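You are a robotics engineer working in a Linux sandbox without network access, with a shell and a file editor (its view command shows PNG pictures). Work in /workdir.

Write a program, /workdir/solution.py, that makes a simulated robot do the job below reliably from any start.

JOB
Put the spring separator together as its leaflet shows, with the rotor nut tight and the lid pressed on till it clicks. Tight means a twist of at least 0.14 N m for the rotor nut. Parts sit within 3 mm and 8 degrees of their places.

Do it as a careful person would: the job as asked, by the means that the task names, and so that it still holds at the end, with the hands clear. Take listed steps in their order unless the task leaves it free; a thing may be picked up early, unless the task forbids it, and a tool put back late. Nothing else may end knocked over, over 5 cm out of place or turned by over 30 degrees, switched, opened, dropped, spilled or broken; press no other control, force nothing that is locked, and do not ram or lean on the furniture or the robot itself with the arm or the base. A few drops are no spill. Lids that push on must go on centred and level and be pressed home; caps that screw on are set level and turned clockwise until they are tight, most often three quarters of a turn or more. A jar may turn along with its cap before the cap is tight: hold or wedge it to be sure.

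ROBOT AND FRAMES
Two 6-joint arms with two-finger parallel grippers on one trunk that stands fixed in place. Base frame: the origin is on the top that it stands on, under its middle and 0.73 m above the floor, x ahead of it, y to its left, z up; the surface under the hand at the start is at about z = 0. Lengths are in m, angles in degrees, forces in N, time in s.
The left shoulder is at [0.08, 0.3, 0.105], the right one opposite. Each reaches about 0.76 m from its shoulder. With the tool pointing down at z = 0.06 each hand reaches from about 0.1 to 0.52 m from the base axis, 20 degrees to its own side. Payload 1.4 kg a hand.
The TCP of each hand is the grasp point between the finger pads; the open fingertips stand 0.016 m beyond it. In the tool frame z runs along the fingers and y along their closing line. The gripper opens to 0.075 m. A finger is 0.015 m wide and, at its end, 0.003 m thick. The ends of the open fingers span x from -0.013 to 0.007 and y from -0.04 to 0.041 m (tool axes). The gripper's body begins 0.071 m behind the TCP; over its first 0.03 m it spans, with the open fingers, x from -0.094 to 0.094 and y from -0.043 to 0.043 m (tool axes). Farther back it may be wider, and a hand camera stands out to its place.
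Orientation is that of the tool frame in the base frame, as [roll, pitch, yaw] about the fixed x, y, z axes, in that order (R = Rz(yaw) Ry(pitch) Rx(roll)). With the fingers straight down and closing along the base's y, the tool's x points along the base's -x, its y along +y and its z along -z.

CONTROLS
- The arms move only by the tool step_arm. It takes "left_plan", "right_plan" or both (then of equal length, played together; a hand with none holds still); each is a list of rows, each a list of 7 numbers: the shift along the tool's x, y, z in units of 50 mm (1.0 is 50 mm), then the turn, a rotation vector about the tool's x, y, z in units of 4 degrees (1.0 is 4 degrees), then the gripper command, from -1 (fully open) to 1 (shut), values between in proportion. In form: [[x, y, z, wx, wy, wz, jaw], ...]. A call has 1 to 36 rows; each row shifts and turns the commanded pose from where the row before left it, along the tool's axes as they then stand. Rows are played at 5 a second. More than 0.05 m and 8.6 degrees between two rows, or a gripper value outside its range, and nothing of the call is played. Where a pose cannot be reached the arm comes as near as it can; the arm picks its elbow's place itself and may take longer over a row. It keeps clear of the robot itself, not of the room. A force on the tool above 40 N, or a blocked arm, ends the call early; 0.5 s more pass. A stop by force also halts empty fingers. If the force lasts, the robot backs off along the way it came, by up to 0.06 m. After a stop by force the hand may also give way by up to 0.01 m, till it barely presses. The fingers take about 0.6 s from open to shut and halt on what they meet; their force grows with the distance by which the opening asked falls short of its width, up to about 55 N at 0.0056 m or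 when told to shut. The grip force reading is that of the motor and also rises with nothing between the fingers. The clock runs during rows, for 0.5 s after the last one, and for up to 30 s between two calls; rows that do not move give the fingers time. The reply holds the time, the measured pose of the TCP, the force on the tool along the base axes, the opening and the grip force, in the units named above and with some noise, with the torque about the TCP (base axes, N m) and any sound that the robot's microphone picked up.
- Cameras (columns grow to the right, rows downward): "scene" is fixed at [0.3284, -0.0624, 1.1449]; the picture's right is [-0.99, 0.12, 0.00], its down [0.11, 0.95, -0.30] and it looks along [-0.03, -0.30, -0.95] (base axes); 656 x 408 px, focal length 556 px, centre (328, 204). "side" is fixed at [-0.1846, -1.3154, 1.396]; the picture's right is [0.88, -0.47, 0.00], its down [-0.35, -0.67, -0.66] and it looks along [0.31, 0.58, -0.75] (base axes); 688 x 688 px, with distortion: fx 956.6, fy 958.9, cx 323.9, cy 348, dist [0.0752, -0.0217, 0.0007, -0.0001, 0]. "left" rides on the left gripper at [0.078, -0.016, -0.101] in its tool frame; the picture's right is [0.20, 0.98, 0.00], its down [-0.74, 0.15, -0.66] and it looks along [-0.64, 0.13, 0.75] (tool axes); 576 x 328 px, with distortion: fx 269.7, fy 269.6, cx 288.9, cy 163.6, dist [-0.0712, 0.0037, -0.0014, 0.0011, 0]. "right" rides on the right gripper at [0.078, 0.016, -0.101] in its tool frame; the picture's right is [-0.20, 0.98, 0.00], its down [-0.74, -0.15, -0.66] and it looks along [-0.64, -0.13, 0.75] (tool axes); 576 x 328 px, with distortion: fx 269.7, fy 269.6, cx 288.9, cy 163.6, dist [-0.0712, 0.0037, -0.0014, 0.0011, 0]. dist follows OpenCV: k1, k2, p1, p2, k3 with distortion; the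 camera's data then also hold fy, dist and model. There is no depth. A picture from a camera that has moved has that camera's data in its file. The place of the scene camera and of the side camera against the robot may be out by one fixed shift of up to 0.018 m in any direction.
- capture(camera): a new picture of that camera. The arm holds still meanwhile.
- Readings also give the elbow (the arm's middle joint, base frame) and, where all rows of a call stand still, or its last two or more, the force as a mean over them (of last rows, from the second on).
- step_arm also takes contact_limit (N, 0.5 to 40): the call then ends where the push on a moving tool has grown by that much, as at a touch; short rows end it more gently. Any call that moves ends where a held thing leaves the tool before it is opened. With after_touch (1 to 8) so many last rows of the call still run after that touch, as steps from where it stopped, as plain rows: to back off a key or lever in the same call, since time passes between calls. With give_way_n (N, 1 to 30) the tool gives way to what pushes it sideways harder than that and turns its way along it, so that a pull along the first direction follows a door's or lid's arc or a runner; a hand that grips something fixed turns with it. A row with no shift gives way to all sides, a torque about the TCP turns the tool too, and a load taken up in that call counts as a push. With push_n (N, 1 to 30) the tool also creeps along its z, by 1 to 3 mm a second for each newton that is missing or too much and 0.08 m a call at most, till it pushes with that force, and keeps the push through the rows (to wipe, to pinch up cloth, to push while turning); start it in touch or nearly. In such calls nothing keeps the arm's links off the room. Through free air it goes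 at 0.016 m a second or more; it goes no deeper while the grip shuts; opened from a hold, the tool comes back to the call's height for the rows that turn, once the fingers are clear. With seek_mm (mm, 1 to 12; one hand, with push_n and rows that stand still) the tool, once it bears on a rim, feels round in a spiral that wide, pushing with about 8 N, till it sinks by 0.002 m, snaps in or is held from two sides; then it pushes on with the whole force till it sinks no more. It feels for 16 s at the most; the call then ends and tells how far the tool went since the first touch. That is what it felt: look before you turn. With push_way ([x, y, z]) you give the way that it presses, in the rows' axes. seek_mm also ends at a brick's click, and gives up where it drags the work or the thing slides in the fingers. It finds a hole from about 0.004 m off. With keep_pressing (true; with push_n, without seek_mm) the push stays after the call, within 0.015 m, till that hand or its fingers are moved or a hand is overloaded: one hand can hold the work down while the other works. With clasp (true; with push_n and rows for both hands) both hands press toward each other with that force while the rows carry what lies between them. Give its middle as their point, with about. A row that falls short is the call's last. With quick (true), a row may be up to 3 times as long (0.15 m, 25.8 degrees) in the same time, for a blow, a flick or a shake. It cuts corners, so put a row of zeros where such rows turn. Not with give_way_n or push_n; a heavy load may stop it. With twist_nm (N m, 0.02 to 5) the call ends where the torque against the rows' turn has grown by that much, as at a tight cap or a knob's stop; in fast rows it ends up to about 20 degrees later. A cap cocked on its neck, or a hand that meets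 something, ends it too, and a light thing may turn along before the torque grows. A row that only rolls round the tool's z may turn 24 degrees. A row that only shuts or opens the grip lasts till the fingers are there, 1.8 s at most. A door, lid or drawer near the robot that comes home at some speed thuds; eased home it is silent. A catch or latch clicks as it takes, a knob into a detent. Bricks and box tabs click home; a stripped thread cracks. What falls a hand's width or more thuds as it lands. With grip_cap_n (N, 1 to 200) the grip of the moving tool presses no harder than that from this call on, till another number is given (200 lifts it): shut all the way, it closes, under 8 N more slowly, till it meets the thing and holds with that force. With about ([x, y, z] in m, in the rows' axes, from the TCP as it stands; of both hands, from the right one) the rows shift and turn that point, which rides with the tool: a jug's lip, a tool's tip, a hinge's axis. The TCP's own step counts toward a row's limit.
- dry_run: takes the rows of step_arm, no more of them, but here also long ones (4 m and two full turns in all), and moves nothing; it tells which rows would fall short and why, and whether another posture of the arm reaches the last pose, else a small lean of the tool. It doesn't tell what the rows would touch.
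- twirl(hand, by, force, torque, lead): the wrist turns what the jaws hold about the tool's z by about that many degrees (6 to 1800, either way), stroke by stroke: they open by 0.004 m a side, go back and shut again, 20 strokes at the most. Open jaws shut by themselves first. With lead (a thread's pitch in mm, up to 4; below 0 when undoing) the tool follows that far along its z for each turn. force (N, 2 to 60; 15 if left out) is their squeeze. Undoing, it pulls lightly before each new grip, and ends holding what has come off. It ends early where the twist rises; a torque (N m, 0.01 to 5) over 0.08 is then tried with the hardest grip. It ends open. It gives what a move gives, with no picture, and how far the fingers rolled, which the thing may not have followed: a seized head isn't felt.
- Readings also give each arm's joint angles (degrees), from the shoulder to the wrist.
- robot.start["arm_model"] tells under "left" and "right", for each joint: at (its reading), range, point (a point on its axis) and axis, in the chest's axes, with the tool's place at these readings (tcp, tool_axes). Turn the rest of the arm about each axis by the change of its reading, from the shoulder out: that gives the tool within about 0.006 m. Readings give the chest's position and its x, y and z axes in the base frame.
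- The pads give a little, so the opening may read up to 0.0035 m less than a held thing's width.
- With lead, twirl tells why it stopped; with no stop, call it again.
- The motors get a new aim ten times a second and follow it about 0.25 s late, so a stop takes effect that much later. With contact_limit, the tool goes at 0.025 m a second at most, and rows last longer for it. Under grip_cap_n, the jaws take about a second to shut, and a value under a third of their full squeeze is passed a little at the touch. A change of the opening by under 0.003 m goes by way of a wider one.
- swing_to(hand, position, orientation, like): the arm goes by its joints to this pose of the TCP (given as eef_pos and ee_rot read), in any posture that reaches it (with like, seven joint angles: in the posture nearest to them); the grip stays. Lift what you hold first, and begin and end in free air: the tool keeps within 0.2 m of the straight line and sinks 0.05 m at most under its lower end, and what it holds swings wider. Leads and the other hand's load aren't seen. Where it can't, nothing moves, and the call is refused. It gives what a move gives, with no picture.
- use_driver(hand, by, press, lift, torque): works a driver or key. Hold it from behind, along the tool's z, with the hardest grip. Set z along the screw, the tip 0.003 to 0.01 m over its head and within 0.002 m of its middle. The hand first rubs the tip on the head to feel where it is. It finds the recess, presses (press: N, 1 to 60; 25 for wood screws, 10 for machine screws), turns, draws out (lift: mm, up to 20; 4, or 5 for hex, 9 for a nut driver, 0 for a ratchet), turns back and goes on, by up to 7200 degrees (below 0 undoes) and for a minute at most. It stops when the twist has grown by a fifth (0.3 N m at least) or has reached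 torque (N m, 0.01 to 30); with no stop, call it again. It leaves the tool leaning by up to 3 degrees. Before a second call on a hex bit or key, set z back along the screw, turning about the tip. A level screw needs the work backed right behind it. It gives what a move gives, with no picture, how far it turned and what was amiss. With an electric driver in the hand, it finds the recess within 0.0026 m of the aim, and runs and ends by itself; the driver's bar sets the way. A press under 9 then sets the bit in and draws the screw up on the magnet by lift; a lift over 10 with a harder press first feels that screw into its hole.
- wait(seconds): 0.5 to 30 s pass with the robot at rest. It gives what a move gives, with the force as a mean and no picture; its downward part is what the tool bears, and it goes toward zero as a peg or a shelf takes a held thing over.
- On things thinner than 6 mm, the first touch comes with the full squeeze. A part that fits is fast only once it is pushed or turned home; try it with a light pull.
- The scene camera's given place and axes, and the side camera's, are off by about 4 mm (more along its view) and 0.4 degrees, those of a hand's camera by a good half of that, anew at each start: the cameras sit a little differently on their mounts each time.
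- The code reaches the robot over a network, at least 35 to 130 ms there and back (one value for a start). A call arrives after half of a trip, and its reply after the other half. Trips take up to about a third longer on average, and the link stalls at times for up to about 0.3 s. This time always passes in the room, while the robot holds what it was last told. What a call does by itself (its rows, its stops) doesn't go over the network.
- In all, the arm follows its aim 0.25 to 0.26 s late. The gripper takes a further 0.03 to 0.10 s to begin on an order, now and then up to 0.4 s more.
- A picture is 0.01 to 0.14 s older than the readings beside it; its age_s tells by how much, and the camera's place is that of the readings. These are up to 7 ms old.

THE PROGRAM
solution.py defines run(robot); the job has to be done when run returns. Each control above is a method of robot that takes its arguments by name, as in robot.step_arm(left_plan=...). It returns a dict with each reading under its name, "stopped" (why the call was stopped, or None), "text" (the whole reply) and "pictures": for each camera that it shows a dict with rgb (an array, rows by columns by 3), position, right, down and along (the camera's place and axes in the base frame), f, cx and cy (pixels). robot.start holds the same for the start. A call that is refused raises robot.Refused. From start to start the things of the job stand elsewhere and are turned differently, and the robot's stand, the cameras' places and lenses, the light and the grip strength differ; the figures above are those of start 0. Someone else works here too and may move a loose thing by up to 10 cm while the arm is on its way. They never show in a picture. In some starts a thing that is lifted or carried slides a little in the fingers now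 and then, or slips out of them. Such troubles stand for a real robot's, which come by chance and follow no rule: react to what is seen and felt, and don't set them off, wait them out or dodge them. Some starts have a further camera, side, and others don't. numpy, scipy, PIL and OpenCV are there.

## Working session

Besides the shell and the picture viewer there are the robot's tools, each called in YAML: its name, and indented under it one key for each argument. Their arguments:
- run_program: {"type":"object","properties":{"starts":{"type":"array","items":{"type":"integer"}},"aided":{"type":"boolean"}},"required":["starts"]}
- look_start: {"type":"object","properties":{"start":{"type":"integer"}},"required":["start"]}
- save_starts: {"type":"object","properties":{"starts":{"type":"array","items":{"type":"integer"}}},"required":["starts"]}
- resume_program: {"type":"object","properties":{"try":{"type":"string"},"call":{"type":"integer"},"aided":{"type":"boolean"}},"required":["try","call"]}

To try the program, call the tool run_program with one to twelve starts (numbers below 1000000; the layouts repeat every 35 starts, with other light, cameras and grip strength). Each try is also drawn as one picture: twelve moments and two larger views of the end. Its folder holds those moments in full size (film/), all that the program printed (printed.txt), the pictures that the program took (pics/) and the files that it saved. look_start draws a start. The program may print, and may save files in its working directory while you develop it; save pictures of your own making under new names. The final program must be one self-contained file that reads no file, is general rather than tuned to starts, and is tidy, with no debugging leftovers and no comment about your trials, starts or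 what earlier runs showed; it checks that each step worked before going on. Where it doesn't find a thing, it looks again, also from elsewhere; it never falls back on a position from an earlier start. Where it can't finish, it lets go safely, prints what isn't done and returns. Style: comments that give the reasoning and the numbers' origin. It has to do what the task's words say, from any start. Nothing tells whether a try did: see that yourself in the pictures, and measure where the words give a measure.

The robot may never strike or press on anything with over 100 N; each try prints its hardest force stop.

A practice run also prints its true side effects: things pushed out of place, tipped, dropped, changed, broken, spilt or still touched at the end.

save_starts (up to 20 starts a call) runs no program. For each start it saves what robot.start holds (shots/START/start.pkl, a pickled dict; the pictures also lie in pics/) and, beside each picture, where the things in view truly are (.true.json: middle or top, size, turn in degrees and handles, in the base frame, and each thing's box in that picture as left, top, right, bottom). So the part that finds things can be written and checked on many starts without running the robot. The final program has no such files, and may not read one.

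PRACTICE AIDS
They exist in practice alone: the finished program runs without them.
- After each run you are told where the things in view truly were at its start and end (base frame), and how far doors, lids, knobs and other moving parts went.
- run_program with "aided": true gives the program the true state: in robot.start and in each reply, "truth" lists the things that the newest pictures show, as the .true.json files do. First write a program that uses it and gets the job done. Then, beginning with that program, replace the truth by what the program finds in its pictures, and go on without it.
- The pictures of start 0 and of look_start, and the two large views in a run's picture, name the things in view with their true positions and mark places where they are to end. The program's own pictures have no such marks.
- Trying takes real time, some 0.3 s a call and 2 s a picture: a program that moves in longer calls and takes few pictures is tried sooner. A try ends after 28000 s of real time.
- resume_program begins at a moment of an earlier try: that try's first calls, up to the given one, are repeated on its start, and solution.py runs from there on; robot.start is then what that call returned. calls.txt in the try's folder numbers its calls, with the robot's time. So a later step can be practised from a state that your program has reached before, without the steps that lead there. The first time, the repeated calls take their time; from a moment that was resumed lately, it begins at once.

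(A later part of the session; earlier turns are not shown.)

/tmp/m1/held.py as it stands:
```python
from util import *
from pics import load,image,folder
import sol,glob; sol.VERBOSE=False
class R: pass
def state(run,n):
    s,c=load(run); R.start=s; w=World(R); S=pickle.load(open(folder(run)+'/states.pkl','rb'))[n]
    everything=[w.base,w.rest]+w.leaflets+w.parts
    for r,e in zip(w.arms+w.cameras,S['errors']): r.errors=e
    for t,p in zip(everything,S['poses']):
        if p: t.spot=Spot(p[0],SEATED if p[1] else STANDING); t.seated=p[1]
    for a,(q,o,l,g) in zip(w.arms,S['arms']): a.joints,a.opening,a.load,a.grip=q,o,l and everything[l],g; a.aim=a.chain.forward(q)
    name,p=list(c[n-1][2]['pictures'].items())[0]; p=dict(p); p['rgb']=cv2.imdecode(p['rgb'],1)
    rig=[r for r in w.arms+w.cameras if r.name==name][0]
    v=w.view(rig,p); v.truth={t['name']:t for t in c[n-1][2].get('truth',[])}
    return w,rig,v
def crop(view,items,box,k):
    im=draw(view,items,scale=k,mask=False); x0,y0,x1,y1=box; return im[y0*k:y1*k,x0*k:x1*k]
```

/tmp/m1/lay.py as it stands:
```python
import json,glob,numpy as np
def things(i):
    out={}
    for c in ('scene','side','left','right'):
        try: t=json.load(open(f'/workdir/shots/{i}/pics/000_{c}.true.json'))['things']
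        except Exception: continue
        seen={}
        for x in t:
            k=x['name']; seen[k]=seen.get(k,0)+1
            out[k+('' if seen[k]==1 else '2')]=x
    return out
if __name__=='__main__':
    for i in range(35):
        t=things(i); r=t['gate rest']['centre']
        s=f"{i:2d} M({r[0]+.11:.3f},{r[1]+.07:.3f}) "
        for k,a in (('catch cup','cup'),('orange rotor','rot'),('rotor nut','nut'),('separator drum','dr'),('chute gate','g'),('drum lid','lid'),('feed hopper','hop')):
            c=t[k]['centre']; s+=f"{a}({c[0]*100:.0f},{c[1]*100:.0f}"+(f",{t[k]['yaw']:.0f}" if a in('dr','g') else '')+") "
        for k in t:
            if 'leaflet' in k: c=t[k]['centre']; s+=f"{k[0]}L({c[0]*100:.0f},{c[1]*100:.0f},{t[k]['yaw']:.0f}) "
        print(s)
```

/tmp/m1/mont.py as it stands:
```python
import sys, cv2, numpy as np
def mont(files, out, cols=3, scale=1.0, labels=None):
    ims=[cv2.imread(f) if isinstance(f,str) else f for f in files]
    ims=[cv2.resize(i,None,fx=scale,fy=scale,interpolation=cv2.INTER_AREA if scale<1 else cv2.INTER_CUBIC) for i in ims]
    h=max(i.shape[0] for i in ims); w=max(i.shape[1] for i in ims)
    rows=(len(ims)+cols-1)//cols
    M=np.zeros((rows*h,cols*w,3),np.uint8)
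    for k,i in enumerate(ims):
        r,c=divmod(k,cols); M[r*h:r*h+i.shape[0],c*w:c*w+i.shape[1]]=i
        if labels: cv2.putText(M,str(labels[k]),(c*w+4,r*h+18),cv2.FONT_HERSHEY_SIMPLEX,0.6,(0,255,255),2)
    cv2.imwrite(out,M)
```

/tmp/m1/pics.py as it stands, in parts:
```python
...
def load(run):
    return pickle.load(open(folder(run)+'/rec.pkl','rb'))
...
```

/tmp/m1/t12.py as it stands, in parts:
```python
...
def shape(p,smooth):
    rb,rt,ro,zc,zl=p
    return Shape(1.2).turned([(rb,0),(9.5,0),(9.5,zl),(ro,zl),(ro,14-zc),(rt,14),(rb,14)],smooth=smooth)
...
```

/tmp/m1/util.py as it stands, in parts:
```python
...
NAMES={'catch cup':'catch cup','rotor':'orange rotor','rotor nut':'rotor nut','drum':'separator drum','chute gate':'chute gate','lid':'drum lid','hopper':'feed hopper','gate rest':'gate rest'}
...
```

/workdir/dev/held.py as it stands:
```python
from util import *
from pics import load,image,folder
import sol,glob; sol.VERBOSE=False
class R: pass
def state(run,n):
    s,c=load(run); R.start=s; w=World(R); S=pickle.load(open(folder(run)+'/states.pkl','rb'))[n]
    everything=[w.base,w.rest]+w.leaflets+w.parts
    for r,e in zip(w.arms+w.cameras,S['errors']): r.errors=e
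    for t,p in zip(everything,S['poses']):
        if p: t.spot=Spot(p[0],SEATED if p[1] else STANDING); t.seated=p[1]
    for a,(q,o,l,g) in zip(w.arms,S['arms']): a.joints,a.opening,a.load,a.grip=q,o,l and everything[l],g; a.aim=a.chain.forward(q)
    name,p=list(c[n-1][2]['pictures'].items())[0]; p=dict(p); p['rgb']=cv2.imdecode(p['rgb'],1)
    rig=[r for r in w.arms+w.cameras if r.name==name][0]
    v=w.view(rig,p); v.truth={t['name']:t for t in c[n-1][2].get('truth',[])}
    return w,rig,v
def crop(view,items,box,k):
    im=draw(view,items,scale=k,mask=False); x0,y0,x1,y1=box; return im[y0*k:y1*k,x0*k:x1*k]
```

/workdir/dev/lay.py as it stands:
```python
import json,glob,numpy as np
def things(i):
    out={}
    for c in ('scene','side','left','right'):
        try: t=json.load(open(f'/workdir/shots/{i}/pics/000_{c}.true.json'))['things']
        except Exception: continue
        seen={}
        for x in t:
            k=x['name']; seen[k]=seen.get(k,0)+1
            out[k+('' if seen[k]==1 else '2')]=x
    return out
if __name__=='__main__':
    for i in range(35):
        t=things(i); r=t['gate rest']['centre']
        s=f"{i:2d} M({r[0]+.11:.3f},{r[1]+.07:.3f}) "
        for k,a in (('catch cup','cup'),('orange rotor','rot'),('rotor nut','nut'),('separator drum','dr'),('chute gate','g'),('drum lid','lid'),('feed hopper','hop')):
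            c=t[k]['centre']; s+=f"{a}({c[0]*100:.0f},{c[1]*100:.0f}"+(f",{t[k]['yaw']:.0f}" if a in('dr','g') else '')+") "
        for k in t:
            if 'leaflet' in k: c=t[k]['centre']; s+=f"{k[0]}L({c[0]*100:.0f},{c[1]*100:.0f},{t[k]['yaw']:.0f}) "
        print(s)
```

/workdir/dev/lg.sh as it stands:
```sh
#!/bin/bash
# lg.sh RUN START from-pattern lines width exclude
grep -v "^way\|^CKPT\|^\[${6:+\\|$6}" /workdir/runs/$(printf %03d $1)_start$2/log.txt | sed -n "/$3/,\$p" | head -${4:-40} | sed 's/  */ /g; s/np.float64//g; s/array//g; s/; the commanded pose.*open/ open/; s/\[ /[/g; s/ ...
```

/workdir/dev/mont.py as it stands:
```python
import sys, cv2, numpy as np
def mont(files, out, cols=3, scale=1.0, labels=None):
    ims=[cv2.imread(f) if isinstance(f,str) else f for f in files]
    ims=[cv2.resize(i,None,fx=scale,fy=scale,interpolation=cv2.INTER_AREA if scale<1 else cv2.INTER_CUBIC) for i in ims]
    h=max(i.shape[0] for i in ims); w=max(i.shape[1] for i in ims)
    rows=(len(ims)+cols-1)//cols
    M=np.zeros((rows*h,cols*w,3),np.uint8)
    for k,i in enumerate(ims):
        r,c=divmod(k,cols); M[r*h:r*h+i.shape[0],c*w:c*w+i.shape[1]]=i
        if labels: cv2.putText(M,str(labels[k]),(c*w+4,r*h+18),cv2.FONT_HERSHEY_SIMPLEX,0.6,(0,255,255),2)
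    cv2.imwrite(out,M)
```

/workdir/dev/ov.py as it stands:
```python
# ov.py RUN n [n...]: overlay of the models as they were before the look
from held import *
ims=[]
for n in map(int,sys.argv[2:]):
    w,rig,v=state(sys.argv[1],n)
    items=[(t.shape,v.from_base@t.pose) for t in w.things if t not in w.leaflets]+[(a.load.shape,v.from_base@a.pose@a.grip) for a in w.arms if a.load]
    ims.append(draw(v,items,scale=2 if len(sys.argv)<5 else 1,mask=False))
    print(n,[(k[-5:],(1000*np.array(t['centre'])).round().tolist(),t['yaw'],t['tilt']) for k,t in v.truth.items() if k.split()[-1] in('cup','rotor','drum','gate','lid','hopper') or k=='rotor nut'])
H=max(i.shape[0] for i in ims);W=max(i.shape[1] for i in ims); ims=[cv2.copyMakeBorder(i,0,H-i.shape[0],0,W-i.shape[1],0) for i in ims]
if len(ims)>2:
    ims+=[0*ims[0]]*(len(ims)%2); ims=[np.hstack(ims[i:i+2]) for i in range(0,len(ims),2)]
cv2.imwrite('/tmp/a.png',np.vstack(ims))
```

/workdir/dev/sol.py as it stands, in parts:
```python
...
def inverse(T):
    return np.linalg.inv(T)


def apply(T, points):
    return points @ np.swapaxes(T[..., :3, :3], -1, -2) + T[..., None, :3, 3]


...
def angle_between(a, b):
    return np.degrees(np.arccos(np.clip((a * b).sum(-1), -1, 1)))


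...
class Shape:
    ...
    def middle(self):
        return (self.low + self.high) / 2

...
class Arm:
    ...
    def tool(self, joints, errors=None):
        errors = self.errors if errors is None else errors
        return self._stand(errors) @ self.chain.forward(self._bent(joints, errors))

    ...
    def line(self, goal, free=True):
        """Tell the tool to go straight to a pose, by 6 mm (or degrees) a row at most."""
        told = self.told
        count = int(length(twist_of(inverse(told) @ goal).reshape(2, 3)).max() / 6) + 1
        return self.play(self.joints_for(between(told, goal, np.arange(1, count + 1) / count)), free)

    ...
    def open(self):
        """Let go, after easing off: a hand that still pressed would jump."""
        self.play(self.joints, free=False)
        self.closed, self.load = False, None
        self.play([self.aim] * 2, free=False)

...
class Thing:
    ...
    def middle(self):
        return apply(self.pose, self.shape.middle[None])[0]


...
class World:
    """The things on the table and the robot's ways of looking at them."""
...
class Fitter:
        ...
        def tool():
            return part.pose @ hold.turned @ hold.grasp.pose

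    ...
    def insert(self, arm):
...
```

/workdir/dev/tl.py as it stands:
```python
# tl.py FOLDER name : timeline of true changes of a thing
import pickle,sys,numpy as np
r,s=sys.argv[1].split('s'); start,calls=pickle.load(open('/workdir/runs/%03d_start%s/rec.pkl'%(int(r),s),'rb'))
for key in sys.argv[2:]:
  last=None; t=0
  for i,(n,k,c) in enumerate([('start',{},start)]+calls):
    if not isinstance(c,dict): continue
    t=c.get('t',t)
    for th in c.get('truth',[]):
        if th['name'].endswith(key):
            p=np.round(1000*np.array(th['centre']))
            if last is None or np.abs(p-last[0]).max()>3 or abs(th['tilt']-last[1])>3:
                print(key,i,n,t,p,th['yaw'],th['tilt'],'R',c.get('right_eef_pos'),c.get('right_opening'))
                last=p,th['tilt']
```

View /tmp/a.png

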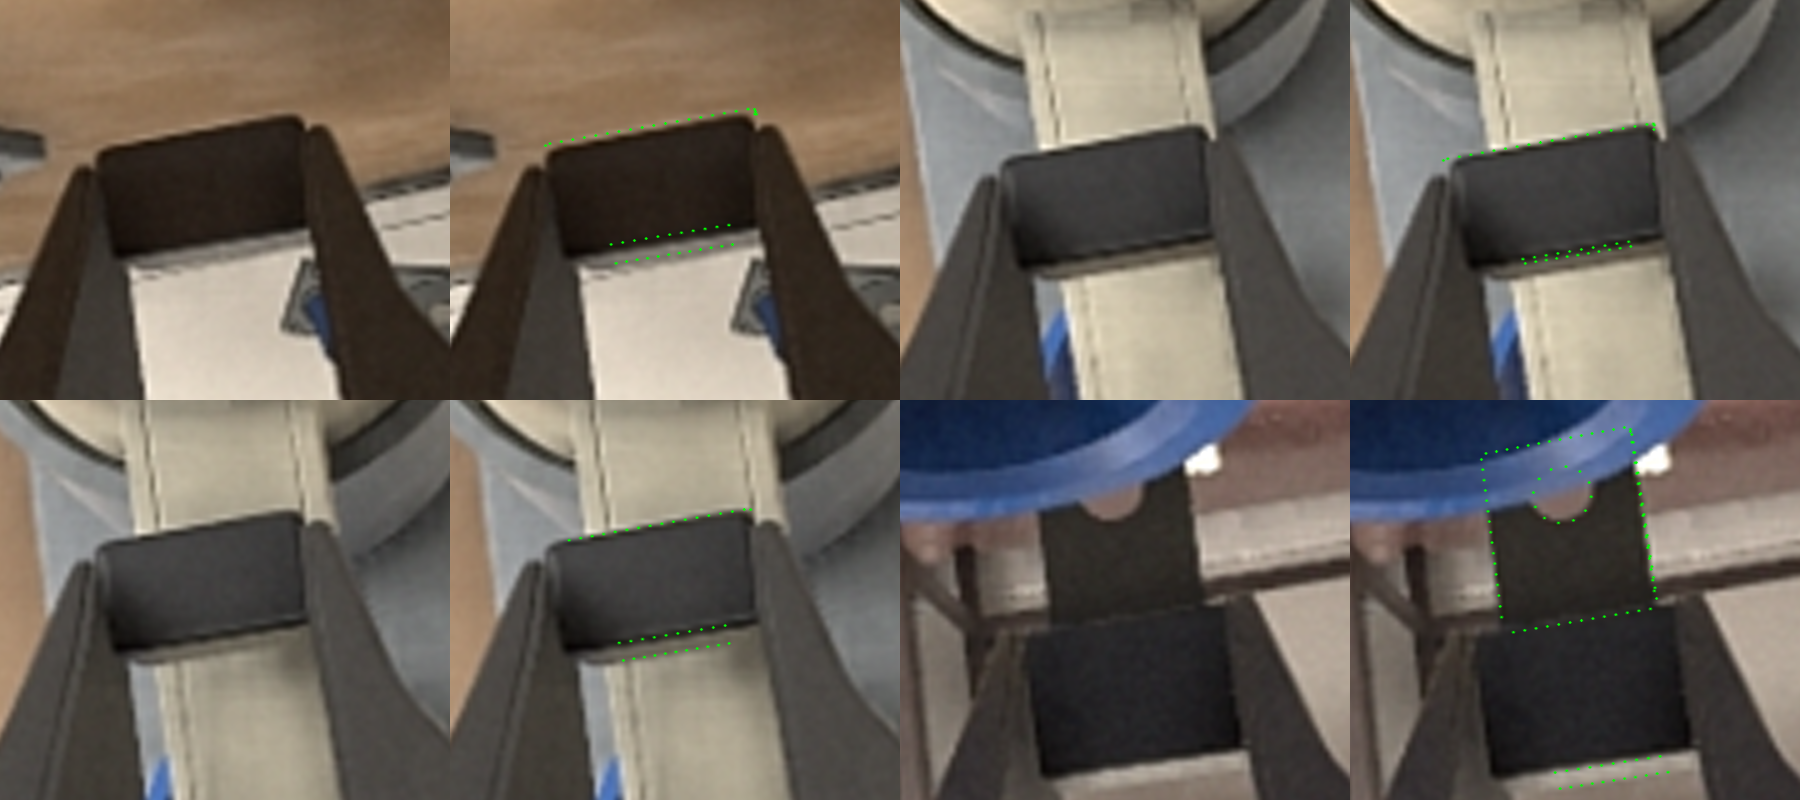

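```bash
cd /workdir && dev/lg.sh 24 46 "ERRAND" 75 130 "twist\|load\|hover\|press\|track base\|gate rest\|look\|  drum\|search right\|search left\|shut\|down \[" | sed 's/ F \[.*//'; python3 dev/tl.py 24s46 gate | cut -c1-120 | head -40
```

```text
ERRAND right hopper [140. 20. 0.] w 56 gap 72 down 1.00 t 45.2
ERRAND right catch cup seat w 55 gap 71 down 1.00 t 68.5
seated catch cup [0.62 -1.01 0.52 0.14 -0.35 -0.05]
released catch cup [-0.21 -0.26 0.57 -0.04 0.49 -45.01]
ERRAND right rotor seat w 20 gap 36 down 0.99 t 99.0
seated rotor [-0.53 0.47 -0.29 0.14 -0.18 0.22]
released rotor [0.46 -0.14 0.11 0.49 -0.1 -89.98]
ERRAND right rotor nut seat w 24.2 gap 40.2 down 1.00 t 136.0
 rubbed [2.11 -0.58 5.82 -0.28 -0.27 0.19]
seated rotor nut [1.1 -0.18 4.81 0.3 -0.15 0.27]
released rotor nut [0.3 0.03 4.9 0.05 -0.27 -16.01]
tighten 256 16 -1.0
tightened [-0.11 0.04 0.06 -0.79 0.01 0.]
ERRAND right drum seat w 24 gap 40 down 0.92 t 397.7
REPLY stopped in row 7 (right hand): the held thing left the tool open 0.0
SETBACK the drum slipped out
search scene drum [0.68] [387. 12. 0.]
ERRAND right drum seat w 24 gap 40 down 0.92 t 421.7
ERRAND right drum seat w 24 gap 40 down 0.92 t 430.5
seated drum [-0.3 -0.49 0.61 0.11 0.2 -0.14]
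released drum [-0.46 0.08 0.05 -0.18 0.29 -0.29]
ERRAND right chute gate seat w 21.6 gap 37.6 down 0.81 t 465.1
 track rotor share 0.30 merit 0.36 chi 4.7
 slot 1.0 [0.54 -0.21 18.24 -2.17 -1.48 -0.54]
 slot 2.5 [-1.75 2.47 16.7 1.63 2.21 0.42]
 slot 4.0 [0.34 0.91 14.92 -1.23 0.57 0.09]
seated chute gate [-2.32 2.05 11.91 0.84 2.04 -0.7]
REPLY None {'heard': 'thud'} open 36.7
 track chute gate share 0.68 merit 0.24 chi 18.5
released chute gate [0.03 0.13 -0.03 0.01 0.01 0.12]
 track drum share 0.54 merit 0.61 chi 183.6
 track chute gate share 0.81 merit 0.04 chi 13.8
search seat chute gate merit 0.05 share 0.72
verify chute gate False [0.36 -3.64 0.54 -0.61 -0.15 -2.38]
 track chute gate share 0.84 merit 0.05 chi 14.3
search seat chute gate merit 0.04 share 0.76
verify chute gate False [0.79 -3.97 1.61 -0.28 -0.23 -2.5]
 track chute gate share 0.82 merit 0.07 chi 4.7
search seat chute gate merit 0.04 share 0.80
verify chute gate False [0.9 -3.67 1.05 -0.15 -0.21 -2.73]
SETBACK the chute gate is not in its seat
 track rotor share 0.47 merit 0.25 chi 2.0
search scene chute gate [0.31 0.25 0.15] [5. -461. 6.]
search side chute gate [0.15 0.15 0.14] [320. 306. 6.]
search seat chute gate merit 0.05 share 0.80
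 track rotor share 0.46 merit 0.24 chi 1.5
search scene chute gate [0.26 0.16 0.14] [345. 358. 6.]
search side chute gate [0.2 0.14 0.14] [275. -141. 6.]
search seat chute gate merit 0.11 share 0.64
 track catch cup share 0.33 merit 0.36 chi 1.0
 track rotor share 0.47 merit 0.26 chi 2.1
search scene chute gate [0.22 0.22 0.21] [345. 358. 6.]
search side chute gate [0.19 0.18 0.14 0.11] [340. -64. 6.]
 track lid share 0.66 merit 0.02 chi 52.6
 track rotor share 0.22 merit 0.33 chi 4.4
SETBACK the chute gate is nowhere to be seen
 track rotor share 0.46 merit 0.21 chi 2.6
search scene chute gate [0.3 0.22 0.19] [9. -463. 6.]
search side chute gate [0.17 0.17 0.15] [344. -68. 6.]
search seat chute gate merit 0.07 share 0.67
 track rotor share 0.46 merit 0.22 chi 3.5
search scene chute gate [0.23 0.2 0.18 0.15] [311. -33. 6.]
search side chute gate [0.23 0.17 0.14] [344. -64. 6.]
search seat chute gate merit 0.11 share 0.63
 track catch cup share 0.38 merit 0.33 chi 3.2
 track rotor share 0.46 merit 0.23 chi 1.8
search scene chute gate [0.23 0.19 0.16] [297. -36. 6.]
search side chute gate [0.14 0.13] [344. 341. 6.]
 track lid share 0.73 merit 0.01 chi 60.6
 track rotor share 0.23 merit 0.36 chi 6.0
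SETBACK the chute gate is nowhere to be seen
 track rotor share 0.46 merit 0.24 chi 2.3
search scene chute gate [0.3 0.22 0.19] [12. -466. 6.]
search side chute gate [0.14 0.13 0.12] [310. 274. 6.]
search seat chute gate merit 0.06 share 0.82
gate 0 start 0.0 [ 241. -120.    7.] 0.0 93 R [0.3983, -0.2971, 0.1204] 0.0749
gate 311 step_arm 481.8 [ 248. -125.   33.] -5.0 95 R [0.2303, -0.1281, 0.0501] 0.021
gate 313 step_arm 487.9 [ 300. -149.  156.] 88.0 3 R [0.297, -0.1627, 0.1697] 0.0206
gate 316 step_arm 490.4 [ 300. -152.  151.] 88.0 1 R [0.2972, -0.1638, 0.1648] 0.0206
gate 318 step_arm 492.2 [ 298. -151.  143.] 89.0 1 R [0.2947, -0.1635, 0.1567] 0.0206
gate 322 step_arm 499.0 [ 299. -150.  138.] 90.0 4 R [0.2955, -0.163, 0.1515] 0.0206
gate 330 step_arm 506.6 [ 296. -152.  132.] 94.0 25 R [0.2945, -0.1638, 0.1372] 0.0367
gate 331 step_arm 508.2 [ 129. -198.   19.] 109.0 58 R [0.2903, -0.1914, 0.1413] 0.0367
gate 332 capture 508.2 [ 103. -207.   25.] 117.0 170 R None None
gate 333 step_arm 511.3 [ 102. -210.   21.] 115.0 164 R [0.2482, -0.2109, 0.1802] 0.0367
gate 337 step_arm 517.1 [ 100. -206.   21.] 115.0 167 R [0.2491, -0.1788, 0.2018] 0.0367
gate 360 step_arm 558.0 [ 100. -204.   20.] 114.0 171 R [0.2034, -0.1416, 0.1494] 0.0367
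gate 380 step_arm 602.1 [ 100. -204.   20.] 112.0 175 R [0.2257, -0.2221, 0.2094] 0.0367
gate 398 step_arm 632.8 [ 102. -203.   19.] 112.0 180 R [0.2026, -0.14, 0.1511] 0.0367
```

```bash
cd /workdir/dev && export OMP_NUM_THREADS=1 OPENBLAS_NUM_THREADS=1 && cat slips.py | head -30; cat > slides.py <<'E'
# slides.py 'glob': true pose of the load against the program's anchor, per look
from util import *
import glob,sol; sol.VERBOSE=False
class R: pass
for f in sorted(glob.glob('/workdir/runs/%s'%sys.argv[1])):
    try: s,c=pickle.load(open(f+'/rec.pkl','rb')); S=pickle.load(open(f+'/states.pkl','rb'))
    except Exception as e: continue
    R.start=s; w=World(R); ev=[w.base,w.rest]+w.leaflets+w.parts; line=[]; last=None
    for n in sorted(S)+[None]:
        cur=None
        if n:
          for k,(q,o,l,g) in enumerate(S[n]['arms']):
            if l and n<=len(c) and isinstance(c[n-1][2],dict):
                t=[t for t in c[n-1][2].get('truth',[]) if t['name']==NAMES[ev[l].name]]
                cur=ev[l].name
                if t:
                    T=w.arms[k].tool(q,S[n]['errors'][k]); t=t[0]
                    if cur!=last and line: print(f[-10:],last,' '.join(line)); line=[]
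                    if not line: g0=g
                    mid=apply(inverse(T),1000*np.array([t['centre']]))[0]-apply(g0,ev[l].shape.middle[None])[0]
                    tilt=lambda g: angle_between((T@g)[:3,2],Z)
                    if len(line)<5: line.append('[%d %d %d|%d/%.0f]'%(*mid.round(),t['tilt'],tilt(g0)))
        if cur!=last and line and not cur: print(f[-10:],last,' '.join(line)); line=[]
        last=cur
E
python3 slides.py '02[34]*' | awk '!s[$1 $2 $3]++' | cut -c1-125
```

```text
import pickle,glob,sys,numpy as np
for run in sorted(glob.glob('/workdir/runs/%s_start*'%sys.argv[1])):
    try: start,calls=pickle.load(open(run+'/rec.pkl','rb'))
    except Exception: continue
    z0=None; prev=None; n0=0
    for i,c in enumerate(calls):
        if not isinstance(c[2],dict) or c[0]!='step_arm': continue
        side='left' if 'left_plan' in c[1] else 'right'; r=c[2]; p=1000*np.array(r[side+'_eef_pos']); rows=c[1][side+'_plan']
        if rows[-1][6]==1 and prev is not None and prev[1][-1][6]!=1: z0,t0,w0,n0=p,r['t'],r[side+'_opening'],i
        if 'left the tool' in str(r['stopped']) and z0 is not None: print(run[14:],i,'w %.0f'%(1000*w0),'calls since',i-n0,'dt %.1f'%(r['t']-t0),'from',(prev[0]-z0).round(),'to',(p-z0).round(),r['stopped'][11:17],'of',len(rows),r.get('heard',''))
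        prev=p,rows
23_start12 catch cup [2 8 0|1/1] [-2 7 0|0/0] [-2 9 -1|0/0]
23_start12 rotor [-5 1 1|0/0] [-5 0 1|0/0] [-5 1 1|0/0] [-6 2 1|0/0]
23_start12 rotor nut [-7 -4 0|2/1] [-8 1 -1|2/0] [-2 -5 -1|1/2]
23_start12 drum [-4 -3 3|1/1] [-4 -3 3|4/1] [-4 -3 4|0/3]
23_start12 chute gate [-5 5 2|90/91] [1 6 4|0/2] [0 7 4|1/2] [1 5 4|2/2] [1 7 4|1/1]
23_start12 lid [0 -5 0|0/0] [-6 2 1|0/0] [-6 2 2|1/0]
23_start12 hopper [2 -5 -1|0/0] [-6 1 2|0/0] [-6 2 3|1/1]
023_start3 catch cup [-3 -5 0|1/1] [0 -7 1|0/0] [-1 -7 -1|0/0]
023_start3 rotor [7 3 -2|1/1] [4 -6 -2|1/0] [5 -5 -2|1/1] [4 -6 -2|1/1]
023_start3 rotor nut [4 -5 -2|0/0] [4 -5 -3|1/1] [4 2 -3|0/0] [6 2 -4|1/1]
023_start3 drum [6 -1 -3|1/1] [5 -2 -4|1/0] [6 -1 -3|0/1]
023_start3 chute gate [3 6 0|90/87] [7 -3 -1|94/91]
023_start3 lid [-3 -7 0|0/1] [5 -5 -1|1/2] [5 -5 -2|1/1]
023_start3 hopper [4 -4 -3|1/0] [3 -5 -1|1/0] [2 -5 -1|0/1]
023_start8 catch cup [-4 -2 0|1/1] [-4 -3 0|1/1] [-5 -2 0|0/0]
023_start8 rotor [-1 -3 0|1/1] [1 -1 -1|0/0] [1 -2 0|0/0] [1 -3 0|0/0]
023_start8 drum [4 -3 1|1/1] [1 -3 2|1/0]
023_start8 rotor nut [2 -2 0|1/0]
023_start8 drum [1 -3 0|2/1] [3 0 -1|1/0] [4 -1 -1|0/0] [3 0 -1|0/0] [4 -1 -2|0/0]
023_start8 chute gate [3 -1 2|90/90] [1 0 -4|1/1] [1 -1 -5|2/1] [0 0 -4|3/2] [1 0 -3|2/1]
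023_start8 lid [-1 -3 1|0/0] [1 -3 -1|1/1] [1 -3 -1|1/1]
023_start8 hopper [0 -2 -1|0/1] [-1 -2 0|1/0] [-1 -2 1|0/1]
24_start42 catch cup [13 3 -1|0/0] [14 -6 -2|1/1] [16 6 -2|0/0]
24_start42 rotor [17 2 -4|0/1] [19 0 -5|0/0] [19 -1 -5|1/1] [19 0 -4|1/1]
24_start42 rotor nut [6 16 -3|1/1] [15 9 -5|1/0] [-5 17 1|1/1]
24_start42 drum [-7 14 6|2/1] [14 -13 -5|2/0] [14 -14 -5|2/0] [14 13 -4|1/1]
24_start42 drum [11 12 -7|2/2] [13 -13 -5|5/1] [14 -13 -6|5/0]
24_start42 chute gate [-2 17 -2|89/90] [7 -12 -12|1/1] [7 -12 -12|1/1] [8 -12 -11|1/1] [7 -13 -11|1/1]
24_start42 lid [16 6 -6|1/1] [15 9 -5|0/0] [15 9 -6|0/0]
24_start45 catch cup [-11 4 0|1/1] [-7 8 -1|1/0] [-7 8 -1|0/0]
24_start45 rotor [1 -10 -2|0/0] [-5 -8 -1|0/0] [-6 -8 -1|1/1] [-6 -8 -1|1/1]
24_start45 rotor nut [-11 2 1|1/1] [-7 -9 0|0/0] [9 -5 -2|0/0]
24_start45 drum [-3 -10 2|1/1] [-9 5 6|0/0]
24_start45 drum [9 -2 -4|1/1] [2 -9 -2|1/1] [2 -10 -2|0/1]
24_start45 chute gate [-11 5 1|90/90] [3 -10 1|91/91]
24_start45 lid [-1 -10 0|0/0] [-6 -10 1|0/1] [-6 -9 1|1/1]
24_start45 hopper [2 -10 -1|0/0] [-6 -8 1|0/0] [-7 -9 1|0/1]
24_start46 hopper [-2 4 -2|1/0] [-5 -3 -1|0/1]
24_start46 catch cup [-4 -3 0|0/0] [-4 1 0|1/0] [-3 2 0|0/1]
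24_start46 rotor [-2 -2 0|1/1] [-1 -3 -1|1/1] [-2 -5 0|0/0] [-2 -4 0|0/0]
24_start46 rotor nut [3 0 -1|0/0] [2 -1 -1|1/1] [2 -2 -1|0/0]
24_start46 drum [0 -4 0|1/2]
24_start46 drum [2 -3 0|1/1] [1 -4 0|1/1] [0 -4 1|1/1]
24_start46 chute gate [2 -2 -1|95/96] [4 3 -3|3/2] [3 4 -4|1/1] [3 4 -4|2/1] [3 3 -3|4/3]
24_start49 catch cup [2 -9 -1|0/0] [2 -8 -3|0/0] [1 -10 -4|1/1]
24_start49 rotor [-7 -7 1|1/1] [-3 -9 -1|1/1] [-4 -9 0|0/0] [-4 -10 0|0/0]
24_start49 rotor nut [9 -1 -1|0/0] [-9 7 0|0/0] [10 -1 0|1/1]
24_start49 drum [3 -9 -3|3/3] [3 -8 -3|1/1] [4 -8 -3|1/1]
24_start49 chute gate [-9 -1 5|90/91] [-4 10 -5|2/3] [-4 10 -5|1/1] [-4 10 -5|1/0] [-5 11 -6|0/1]
24_start49 lid [-10 -2 2|1/1] [-2 -11 0|0/0] [-3 -10 1|1/1]
24_start49 hopper [-8 -4 4|1/0] [-2 -10 0|0/0] [-1 -10 1|1/0]
24_start53 catch cup [-2 -3 -1|0/0] [-3 -3 -2|0/0] [-2 -2 -2|0/0] [-2 -2 -1|0/0] [-1 -1 -2|1/1]
24_start64 catch cup [3 11 -1|0/1] [-8 -11 -1|0/0] [-8 -11 -1|0/1] [-9 -11 -2|0/0]
24_start64 rotor [12 1 -4|1/0] [13 1 -4|0/0] [13 1 -4|0/0] [13 1 -4|0/0]
24_start64 rotor nut [13 -6 -1|0/1] [14 -2 -3|0/0] [4 14 0|1/1]
24_start64 drum [-6 -11 0|1/2] [-8 -11 0|1/1] [-7 -12 0|0/0]
24_start64 chute gate [9 9 3|91/89] [0 12 -7|91/89]
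24_start64 lid [-3 -13 2|1/0] [14 -7 -6|1/0] [14 -6 -6|0/0]
24_start64 hopper [4 -15 -1|1/1] [14 -7 -5|0/0] [13 -5 -5|1/0]
```

```bash
cd /workdir/dev && export OMP_NUM_THREADS=1 OPENBLAS_NUM_THREADS=1 && cat > /tmp/e.py <<'E'
import sys; sys.path.insert(0,'/workdir/dev')
from util import *
import glob
for f in sorted(glob.glob('/workdir/runs/02[34]*')):
    S=pickle.load(open(f+'/states.pkl','rb')); s,c=pickle.load(open(f+'/rec.pkl','rb')); n=sorted(S)[min(45,len(S)-1)]; e=S[n]['errors']
    r=[t for t in s['truth'] if t['name']=='gate rest']
    if not S[n]['poses'][1] or not r: continue
    print(f[-7:],'gauge',(S[n]['poses'][1][0][:2,3]-1000*np.array(r[0]['centre'][:2])).round(1),'foot',e[0][:5].round(1),'zero',e[0][6:12].round(1),'scene',e[2][:3].round())
E
python3 /tmp/e.py
sed -i 's/mid=apply(inverse(T),1000\*np.array(\[t\[.centre.\]\]))\[0\]-apply(g0,ev\[l\].shape.middle\[None\])\[0\]/gauge=(S[n]["poses"][0][0][:3,3]-true_place({t["name"]:t for t in rest},"base")[:3,3]); mid=T[:3,:3].T@(1000*np.array(t["centre"])+gauge-apply(T@g0,ev[l].shape.middle[None])[0])/; s/^    R.start=s; w=World(R);/    rest=[t for x in [s]+[y[2] for y in c if isinstance(y[2],dict)] for t in x.get("truth",[]) if t["name"]=="gate rest"][:1]\n    if not rest: continue\n    R.start=s; w=World(R);/' slides.py; python3 slides.py '02[34]*' | grep -E "[ \[]-?([3-9]|[0-9][0-9])[ |]|\|[3-9]/" | cut -c1-125 | head -30
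```

```text
start12 gauge [-4.7 -4.3] foot [ 3.7 -4.2 -1.5 -0.2 -1.1] zero [ 0.   0.2  0.   1.1  0.5 -0.1] scene [-10.   1.   3.]
_start3 gauge [-0.9  7. ] foot [13.5  6.  -3.3 -0.2 -1.3] zero [-0.3  0.7 -0.3  2.9 -0.7  0.3] scene [  5.   8. -11.]
_start8 gauge [-1.2  3.2] foot [-4.1  3.2  0.7 -0.2 -0.6] zero [ 0.5 -0.3  0.7 -1.7  0.5 -1.4] scene [ 6. -0. -5.]
start42 gauge [ 12.1 -12.8] foot [-6.  -8.6  1.7  0.4 -0.6] zero [-0.3 -0.6  1.6 -5.9  0.8 -0.6] scene [ 1. -4.  2.]
start45 gauge [-10.8   2.4] foot [-4.   2.2 -2.7 -0.2 -0.7] zero [ 0.6 -0.2 -0.   1.2  2.1  3. ] scene [ 2. -6. -5.]
start46 gauge [-3.6  1.6] foot [ 2.7  3.1 -0.9 -0.2 -0.6] zero [-0.9 -0.1 -0.2  0.9 -2.  -2.7] scene [  5.   1. -15.]
start49 gauge [-9.6  5.1] foot [ 1.3  2.3 -0.8 -0.2 -0.9] zero [ 0.2 -0.   0.3  1.6  0.   2. ] scene [ 4.  4. -0.]
start53 gauge [-5.9 31.7] foot [-17.7  32.5  -1.1  -0.   -0.7] zero [ 0.8  0.1 -0.3 -2.5  0.2 -4.5] scene [-26.  10.  -6.]
start64 gauge [10.5  8.8] foot [ 4.6  7.2  1.6 -0.4 -0.7] zero [-0.5 -0.4  0.5 -2.6 -2.3 -2.1] scene [ 3. -3. -6.]
23_start12 rotor nut [-4 2 0|2/1] [-2 1 -1|2/0] [-3 1 -1|1/2]
23_start12 drum [0 1 1|1/1] [1 1 1|4/1] [0 1 2|0/3]
023_start8 drum [1 -1 2|1/1] [0 0 3|1/0]
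023_start8 chute gate [-1 0 0|90/90] [-1 1 -1|1/1] [-1 1 -1|2/1] [-2 1 0|3/2] [-1 1 0|2/1]
023_start8 hopper [-1 2 0|0/1] [-3 1 1|1/0] [-3 1 1|0/1]
24_start42 drum [3 0 -1|2/1] [3 0 1|2/0] [3 -1 1|2/0] [3 0 3|1/1]
24_start42 drum [0 -1 -1|2/2] [2 -1 1|5/1] [2 0 0|5/0]
24_start42 chute gate [2 0 -1|3/4] [0 0 0|0/1] [0 0 -1|1/1] [1 0 0|9/8] [1 0 -1|9/8]
24_start45 rotor [0 0 -2|0/0] [1 1 -2|0/0] [0 1 -3|1/1] [0 1 -3|1/1]
24_start45 chute gate [-1 1 -2|89/89] [-1 0 -2|1/1] [-1 1 -3|2/1] [-1 1 -2|1/1] [-1 1 -2|0/0]
24_start46 chute gate [4 0 -2|95/96] [5 0 -2|3/2] [4 0 -3|1/1] [4 0 -3|2/1] [4 0 -2|4/3]
24_start49 catch cup [4 1 -4|0/0] [0 1 -1|0/0] [0 0 -3|1/1]
24_start49 drum [0 1 0|3/3] [-1 1 0|1/1] [-1 1 0|1/1]
24_start53 catch cup [-1 -4 -1|0/0] [0 -2 -1|0/0] [1 -2 -1|0/0] [0 -2 -1|1/1] [2 -1 -1|1/1]
24_start53 catch cup [-2 -3 -1|0/1] [-2 -2 -1|1/1] [-1 -2 -2|0/0] [-1 -2 -2|1/1] [1 -1 -2|1/1]
24_start53 catch cup [-2 -2 1|0/0] [0 -3 -4|0/0] [0 -3 -3|0/0] [-1 -2 -4|0/0] [1 -1 -3|0/0]
24_start53 catch cup [-3 -2 0|1/1] [-1 -2 0|0/0] [-2 -2 0|0/0] [-1 -2 0|1/1] [1 -1 -1|1/1]
24_start53 catch cup [-2 -3 1|1/0] [-1 -1 0|0/0] [-2 -2 1|0/0] [-1 -2 0|1/1] [1 -1 0|1/0]
24_start53 catch cup [-2 -3 0|1/1] [-2 -2 1|1/1] [-1 -2 0|0/0] [-2 -2 0|1/1] [0 -1 -1|1/0]
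24_start53 catch cup [-3 -3 -1|0/1] [-2 -2 -8|0/1] [0 -2 -7|1/1] [-1 -2 -7|0/0] [-1 -2 -7|1/1]
24_start53 catch cup [-2 -3 1|0/1] [-2 -2 0|0/0] [-2 -2 0|0/1] [-2 -2 0|1/1] [0 -1 -1|1/1]
24_start53 catch cup [0 3 0|0/0] [-2 -1 0|1/1] [-2 -2 0|0/0] [-1 -2 0|1/1] [0 -2 -1|1/1]
24_start53 catch cup [-1 2 -1|0/0] [-2 -3 -1|1/0] [-1 -2 0|1/0] [-2 -2 -1|1/1] [1 -2 -1|1/1]
24_start53 catch cup [-2 -3 -1|0/1] [-1 -2 -1|0/0] [-2 -2 -1|0/0] [-1 -3 -1|1/2] [1 -2 -1|1/1]
24_start53 catch cup [-2 -2 -1|0/0] [-2 -3 -1|0/1] [-2 -3 -5|1/1] [-2 -2 -5|1/1] [0 -1 -5|1/1]
24_start64 chute gate [1 0 -4|91/89] [4 -1 -5|91/89]
24_start64 chute gate [-1 0 0|90/90] [-2 0 0|6/6] [-2 0 0|6/6] [-2 0 0|5/5] [-1 -1 0|5/5]
24_start64 chute gate [1 -1 -1|14/9] [1 -1 0|7/2] [1 0 -1|6/0] [0 -1 -1|5/0] [1 0 -1|6/1]
24_start64 chute gate [0 1 0|89/90] [0 -1 0|6/6] [0 -1 0|5/5] [0 0 0|6/6] [0 0 -1|4/5]
24_start64 chute gate [1 1 -1|89/90] [-1 0 0|6/7] [0 0 -1|5/5] [0 0 -1|5/5] [1 -1 -1|5/5]
```

```bash
cd /workdir/dev && export OMP_NUM_THREADS=1 OPENBLAS_NUM_THREADS=1 && cat replay.py | head -40; cat pics.py | head -20; grep -n "^\[\|^look" ../runs/024_start53/log.txt | head -24 | cut -c1-100 | paste - - | cut -c1-150; python3 - <<'E'
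import pickle,numpy as np
np.set_printoptions(linewidth=200,suppress=True,precision=1)
S=pickle.load(open('/workdir/runs/024_start53/states.pkl','rb'))
for n in sorted(S)[:14]: print(n,S[n]['errors'][0][:12],S[n]['errors'][2][:3],S[n]['poses'][0] and S[n]['poses'][0][0][:2,3])
E
```

```text
import sys,os,glob; sys.path.insert(0,'/workdir/dev')
from pics import load
import cv2,pickle
class Refused(Exception): pass
class Replay:
    Refused=Refused
    def __init__(s,run): s.start,s.rec=load(run); s.n=0
    def __getattr__(s,name):
        def call(**k):
            nm,kk,r=s.rec[s.n]; s.n+=1
            assert nm==name,(s.n,nm,name)
            if isinstance(r,str): raise Refused(r)
            r=dict(r); r['pictures']={n:{**p,'rgb':cv2.imdecode(p['rgb'],1)} for n,p in r['pictures'].items()}
            return r
        return call
if __name__=='__main__':
    import sol
    d=glob.glob('/workdir/runs/%03d_*'%int(sys.argv[1]))[0]; r=Replay(sys.argv[1])
    os.makedirs('/tmp/replay',exist_ok=True); os.chdir('/tmp/replay'); sol.run(r)
    if len(sys.argv)>2: os.system('cp states.pkl '+d)
import sys,pickle,cv2,numpy as np,glob
sys.path.insert(0,'/workdir/dev')
from mont import mont
def folder(run):
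    a,_,b=str(run).partition('s')
    return glob.glob('/workdir/runs/%03d_start%s'%(int(a),b or '*'))[0]
def load(run):
    return pickle.load(open(folder(run)+'/rec.pkl','rb'))
def image(calls,n):
    p=list(calls[n-1][2]['pictures'].values())[0]; return cv2.imdecode(p['rgb'],1)[...,::-1].copy()
if __name__=='__main__':
    s,c=load(sys.argv[1]); ns=list(map(int,sys.argv[2:]))
    mont([image(c,n) for n in ns],'/workdir/dev/m.png',cols=2 if len(ns)<5 else 3,scale=1.3 if len(ns)<5 else 1,labels=ns)
1:look scene 	13:look side rotor 0.54 drum 0.49 lid 0.67 opper 0.63
22:[5]	24:look scene base 0.53 h cup 0.49 rotor 0.48 drum 0.65 opper 0.56
27:[6]	28:look side base 0.48  rest 0.48 h cup 0.71 rotor 0.44 drum 0.54 lid 0.68 opper 0.63
31:[8]	33:look right base 0.39 h cup 0.57 rotor 0.46 r nut 0.39 drum 0.43
35:[10]	37:look right base 0.56  rest 0.44 h cup 0.73 r nut 0.40 drum 0.64
39:[12]	40:look right base 0.42  rest 0.43 h cup 0.57 r nut 0.37 drum 0.48
42:[14]	43:look right base 0.44  rest 0.52 h cup 0.64 r nut 0.61 lid 0.57 opper 0.52
45:[16]	49:look right h cup 0.40 r nut 0.42 opper 0.54
51:[18]	55:look right  rest 0.41 lid 0.49 opper 0.40
57:[20]	58:look right base 0.46  rest 0.55 h cup 0.54 lid 0.48 opper 0.39
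61:[22]	63:look right base 0.50 h cup 0.63 lid 0.49 opper 0.54
67:[27]	68:look right base 0.50 lid 0.54 opper 0.58
0 [0. 0. 0. 0. 0. 0. 0. 0. 0. 0. 0. 0.] [ 0.6  1.3 -0.3] None
5 [0. 0. 0. 0. 0. 0. 0. 0. 0. 0. 0. 0.] [-2.6  0.9 -1. ] [ 351.7 -281.3]
6 [0. 0. 0. 0. 0. 0. 0. 0. 0. 0. 0. 0.] [-4.   2.8 -1.5] [ 352.  -281.7]
8 [0. 0. 0. 0. 0. 0. 0. 0. 0. 0. 0. 0.] [-4.3  2.9 -1.7] [ 351.5 -281.9]
10 [-3.2 -1.  -0.1 -0.  -0.2  0.   0.2 -0.5 -0.2 -2.   0.1 -4.2] [-5.1  0.5 -1. ] [ 354.9 -281.1]
12 [-4.5  0.7 -0.3  0.3  0.1  0.   0.3 -0.1 -0.2 -3.   0.4 -4.1] [-3.5 -0.3 -0.5] [ 356.  -282.8]
14 [-5.6  0.7  0.8 -0.1 -0.2  0.   0.3  0.4 -0.3 -3.   0.5 -4. ] [-2.9  1.2 -1.2] [ 353.9 -283.4]
16 [-6.7  0.7 -0.4  0.1 -0.5  0.   0.5  0.3 -0.3 -3.   0.3 -4.2] [-3.1  0.9 -1.2] [ 353.5 -283.5]
18 [-9.2  1.3 -2.2  0.1 -0.6  0.   0.5  0.6 -1.4 -2.4  0.2 -4.2] [-4.   2.1 -1.8] [ 351.8 -282.3]
20 [-10.9   2.8  -4.5   0.1  -0.6   0.    0.5   0.5  -0.5  -1.9   0.3  -4.3] [-5.7  3.5 -2.2] [ 349.5 -281.5]
22 [-10.5   2.6  -5.8   0.   -0.5   0.    0.5   0.5  -1.   -1.5   0.2  -4.3] [-6.2  3.1 -2.3] [ 350.1 -281. ]
27 [-10.3   3.   -4.5  -0.   -0.4   0.    0.4   0.4  -1.   -1.8   0.2  -4.4] [-6.8  3.1 -2.5] [ 350.1 -280.9]
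29 [-10.4   3.   -4.6  -0.   -0.5   0.    0.4   0.4  -1.   -1.7   0.2  -4.4] [-6.6  3.2 -2.5] [ 349.9 -280.9]
32 [-10.7   3.8  -2.   -0.   -0.4   0.    0.3   0.2  -0.6  -2.3   0.2  -4.5] [-6.6  3.2 -2.5] [ 349.9 -280.6]
```

```bash
cd /workdir/dev && export OMP_NUM_THREADS=1 OPENBLAS_NUM_THREADS=1 && python3 ov.py 24s53 12 16 18 20 | cut -c1-60
```

```text
12 [('h cup', [445.0, -296.0, 28.0], -70.0, 0), ('rotor', [1
16 [('h cup', [445.0, -296.0, 28.0], -70.0, 0), ('rotor', [1
18 [('h cup', [445.0, -296.0, 28.0], -70.0, 0), ('rotor', [1
20 [('h cup', [445.0, -296.0, 28.0], -70.0, 0), ('rotor', [1
```

View /tmp/a.png

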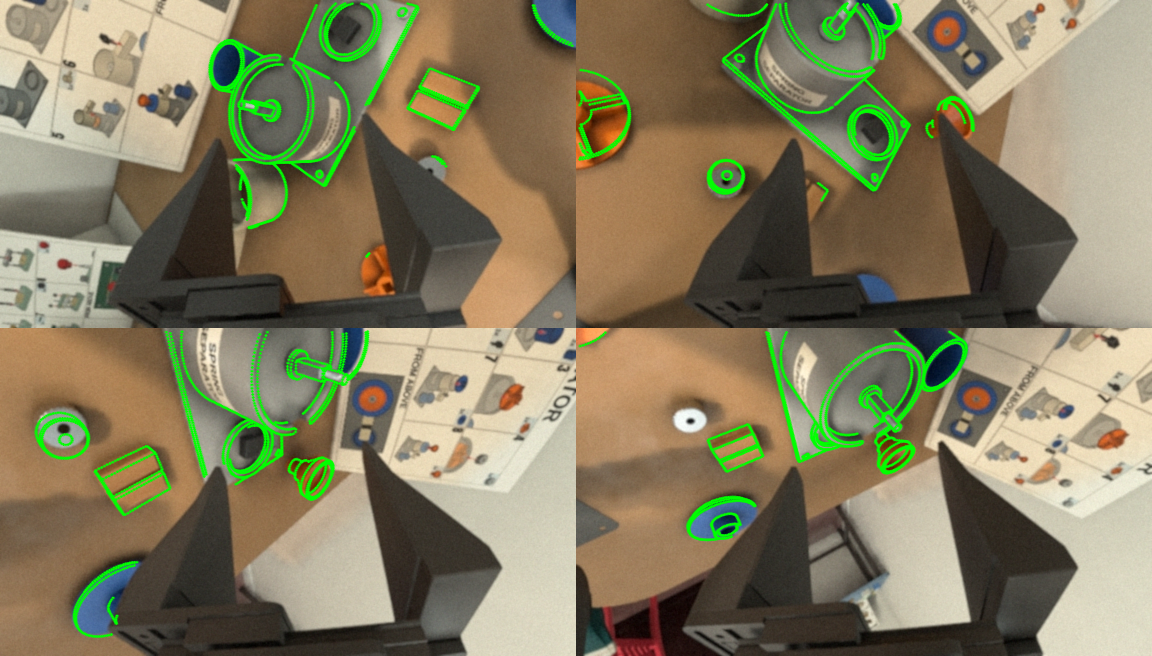

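```bash
cd /workdir/runs && for d in 024_* 023_*; do echo $d $(grep -c "^look right.*base" $d/log.txt) ok, rejected: $(grep "track base" $d/log.txt | head -9 | sed 's/ *track base share //; s/ merit /:/; s/ chi /:/' | tr '\n' ' '); done | cut -c1-190
```

```text
024_start42 61 ok, rejected: 0.71:0.55:139.0 0.94:0.20:159.5 0.85:0.11:755.2 0.99:0.28:57.6 0.43:0.59:61.1 0.34:0.27:26.7 0.33:0.23:3.0 0.41:0.44:231.1 0.25:0.35:1.4
024_start45 32 ok, rejected: 0.89:0.35:0.5 0.36:0.35:16.0 0.32:0.31:5.5 0.15:0.32:4.5 0.43:0.35:1.5 0.18:0.36:2.7 0.31:0.35:87.2 0.18:0.26:40.3 0.38:0.34:14.4
024_start46 112 ok, rejected: 0.65:0.33:19.9 0.36:0.39:143.4 0.68:0.39:50.8 0.37:0.33:32.8 0.36:0.37:89.6 0.56:0.48:61.9
024_start49 37 ok, rejected: 0.77:0.28:4.7 0.83:0.45:60.7 0.16:0.33:9.3 0.49:0.45:68.1
024_start53 94 ok, rejected: 0.87:0.27:599.1 0.65:0.27:97.2 0.41:0.43:46.9 0.20:0.33:6.2 0.24:0.36:10.5 0.18:0.23:16.5 0.37:0.44:43.0 0.18:0.18:15.7 0.24:0.27:8.7
024_start64 201 ok, rejected: 0.27:0.33:9.3 0.19:0.35:24.5 0.36:0.42:264.0 0.24:0.35:5.0 0.18:0.31:7.6 0.22:0.35:7.0 0.30:0.32:36.1 0.44:0.38:43.4 0.25:0.23:625.0
023_start12 34 ok, rejected: 0.22:0.36:14.5 0.24:0.35:21.3 0.19:0.28:30.1 0.29:0.36:9.2 0.28:0.30:20.8 0.17:0.33:27.1 0.34:0.35:127.5
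023_start3 30 ok, rejected: 0.17:0.35:7.8 0.15:0.34:3.4 0.18:0.24:5.4 0.30:0.35:38.9 0.28:0.42:417.4 0.16:0.36:48.7
023_start7 0 ok, rejected:
023_start8 44 ok, rejected: 0.18:0.30:8.9
```

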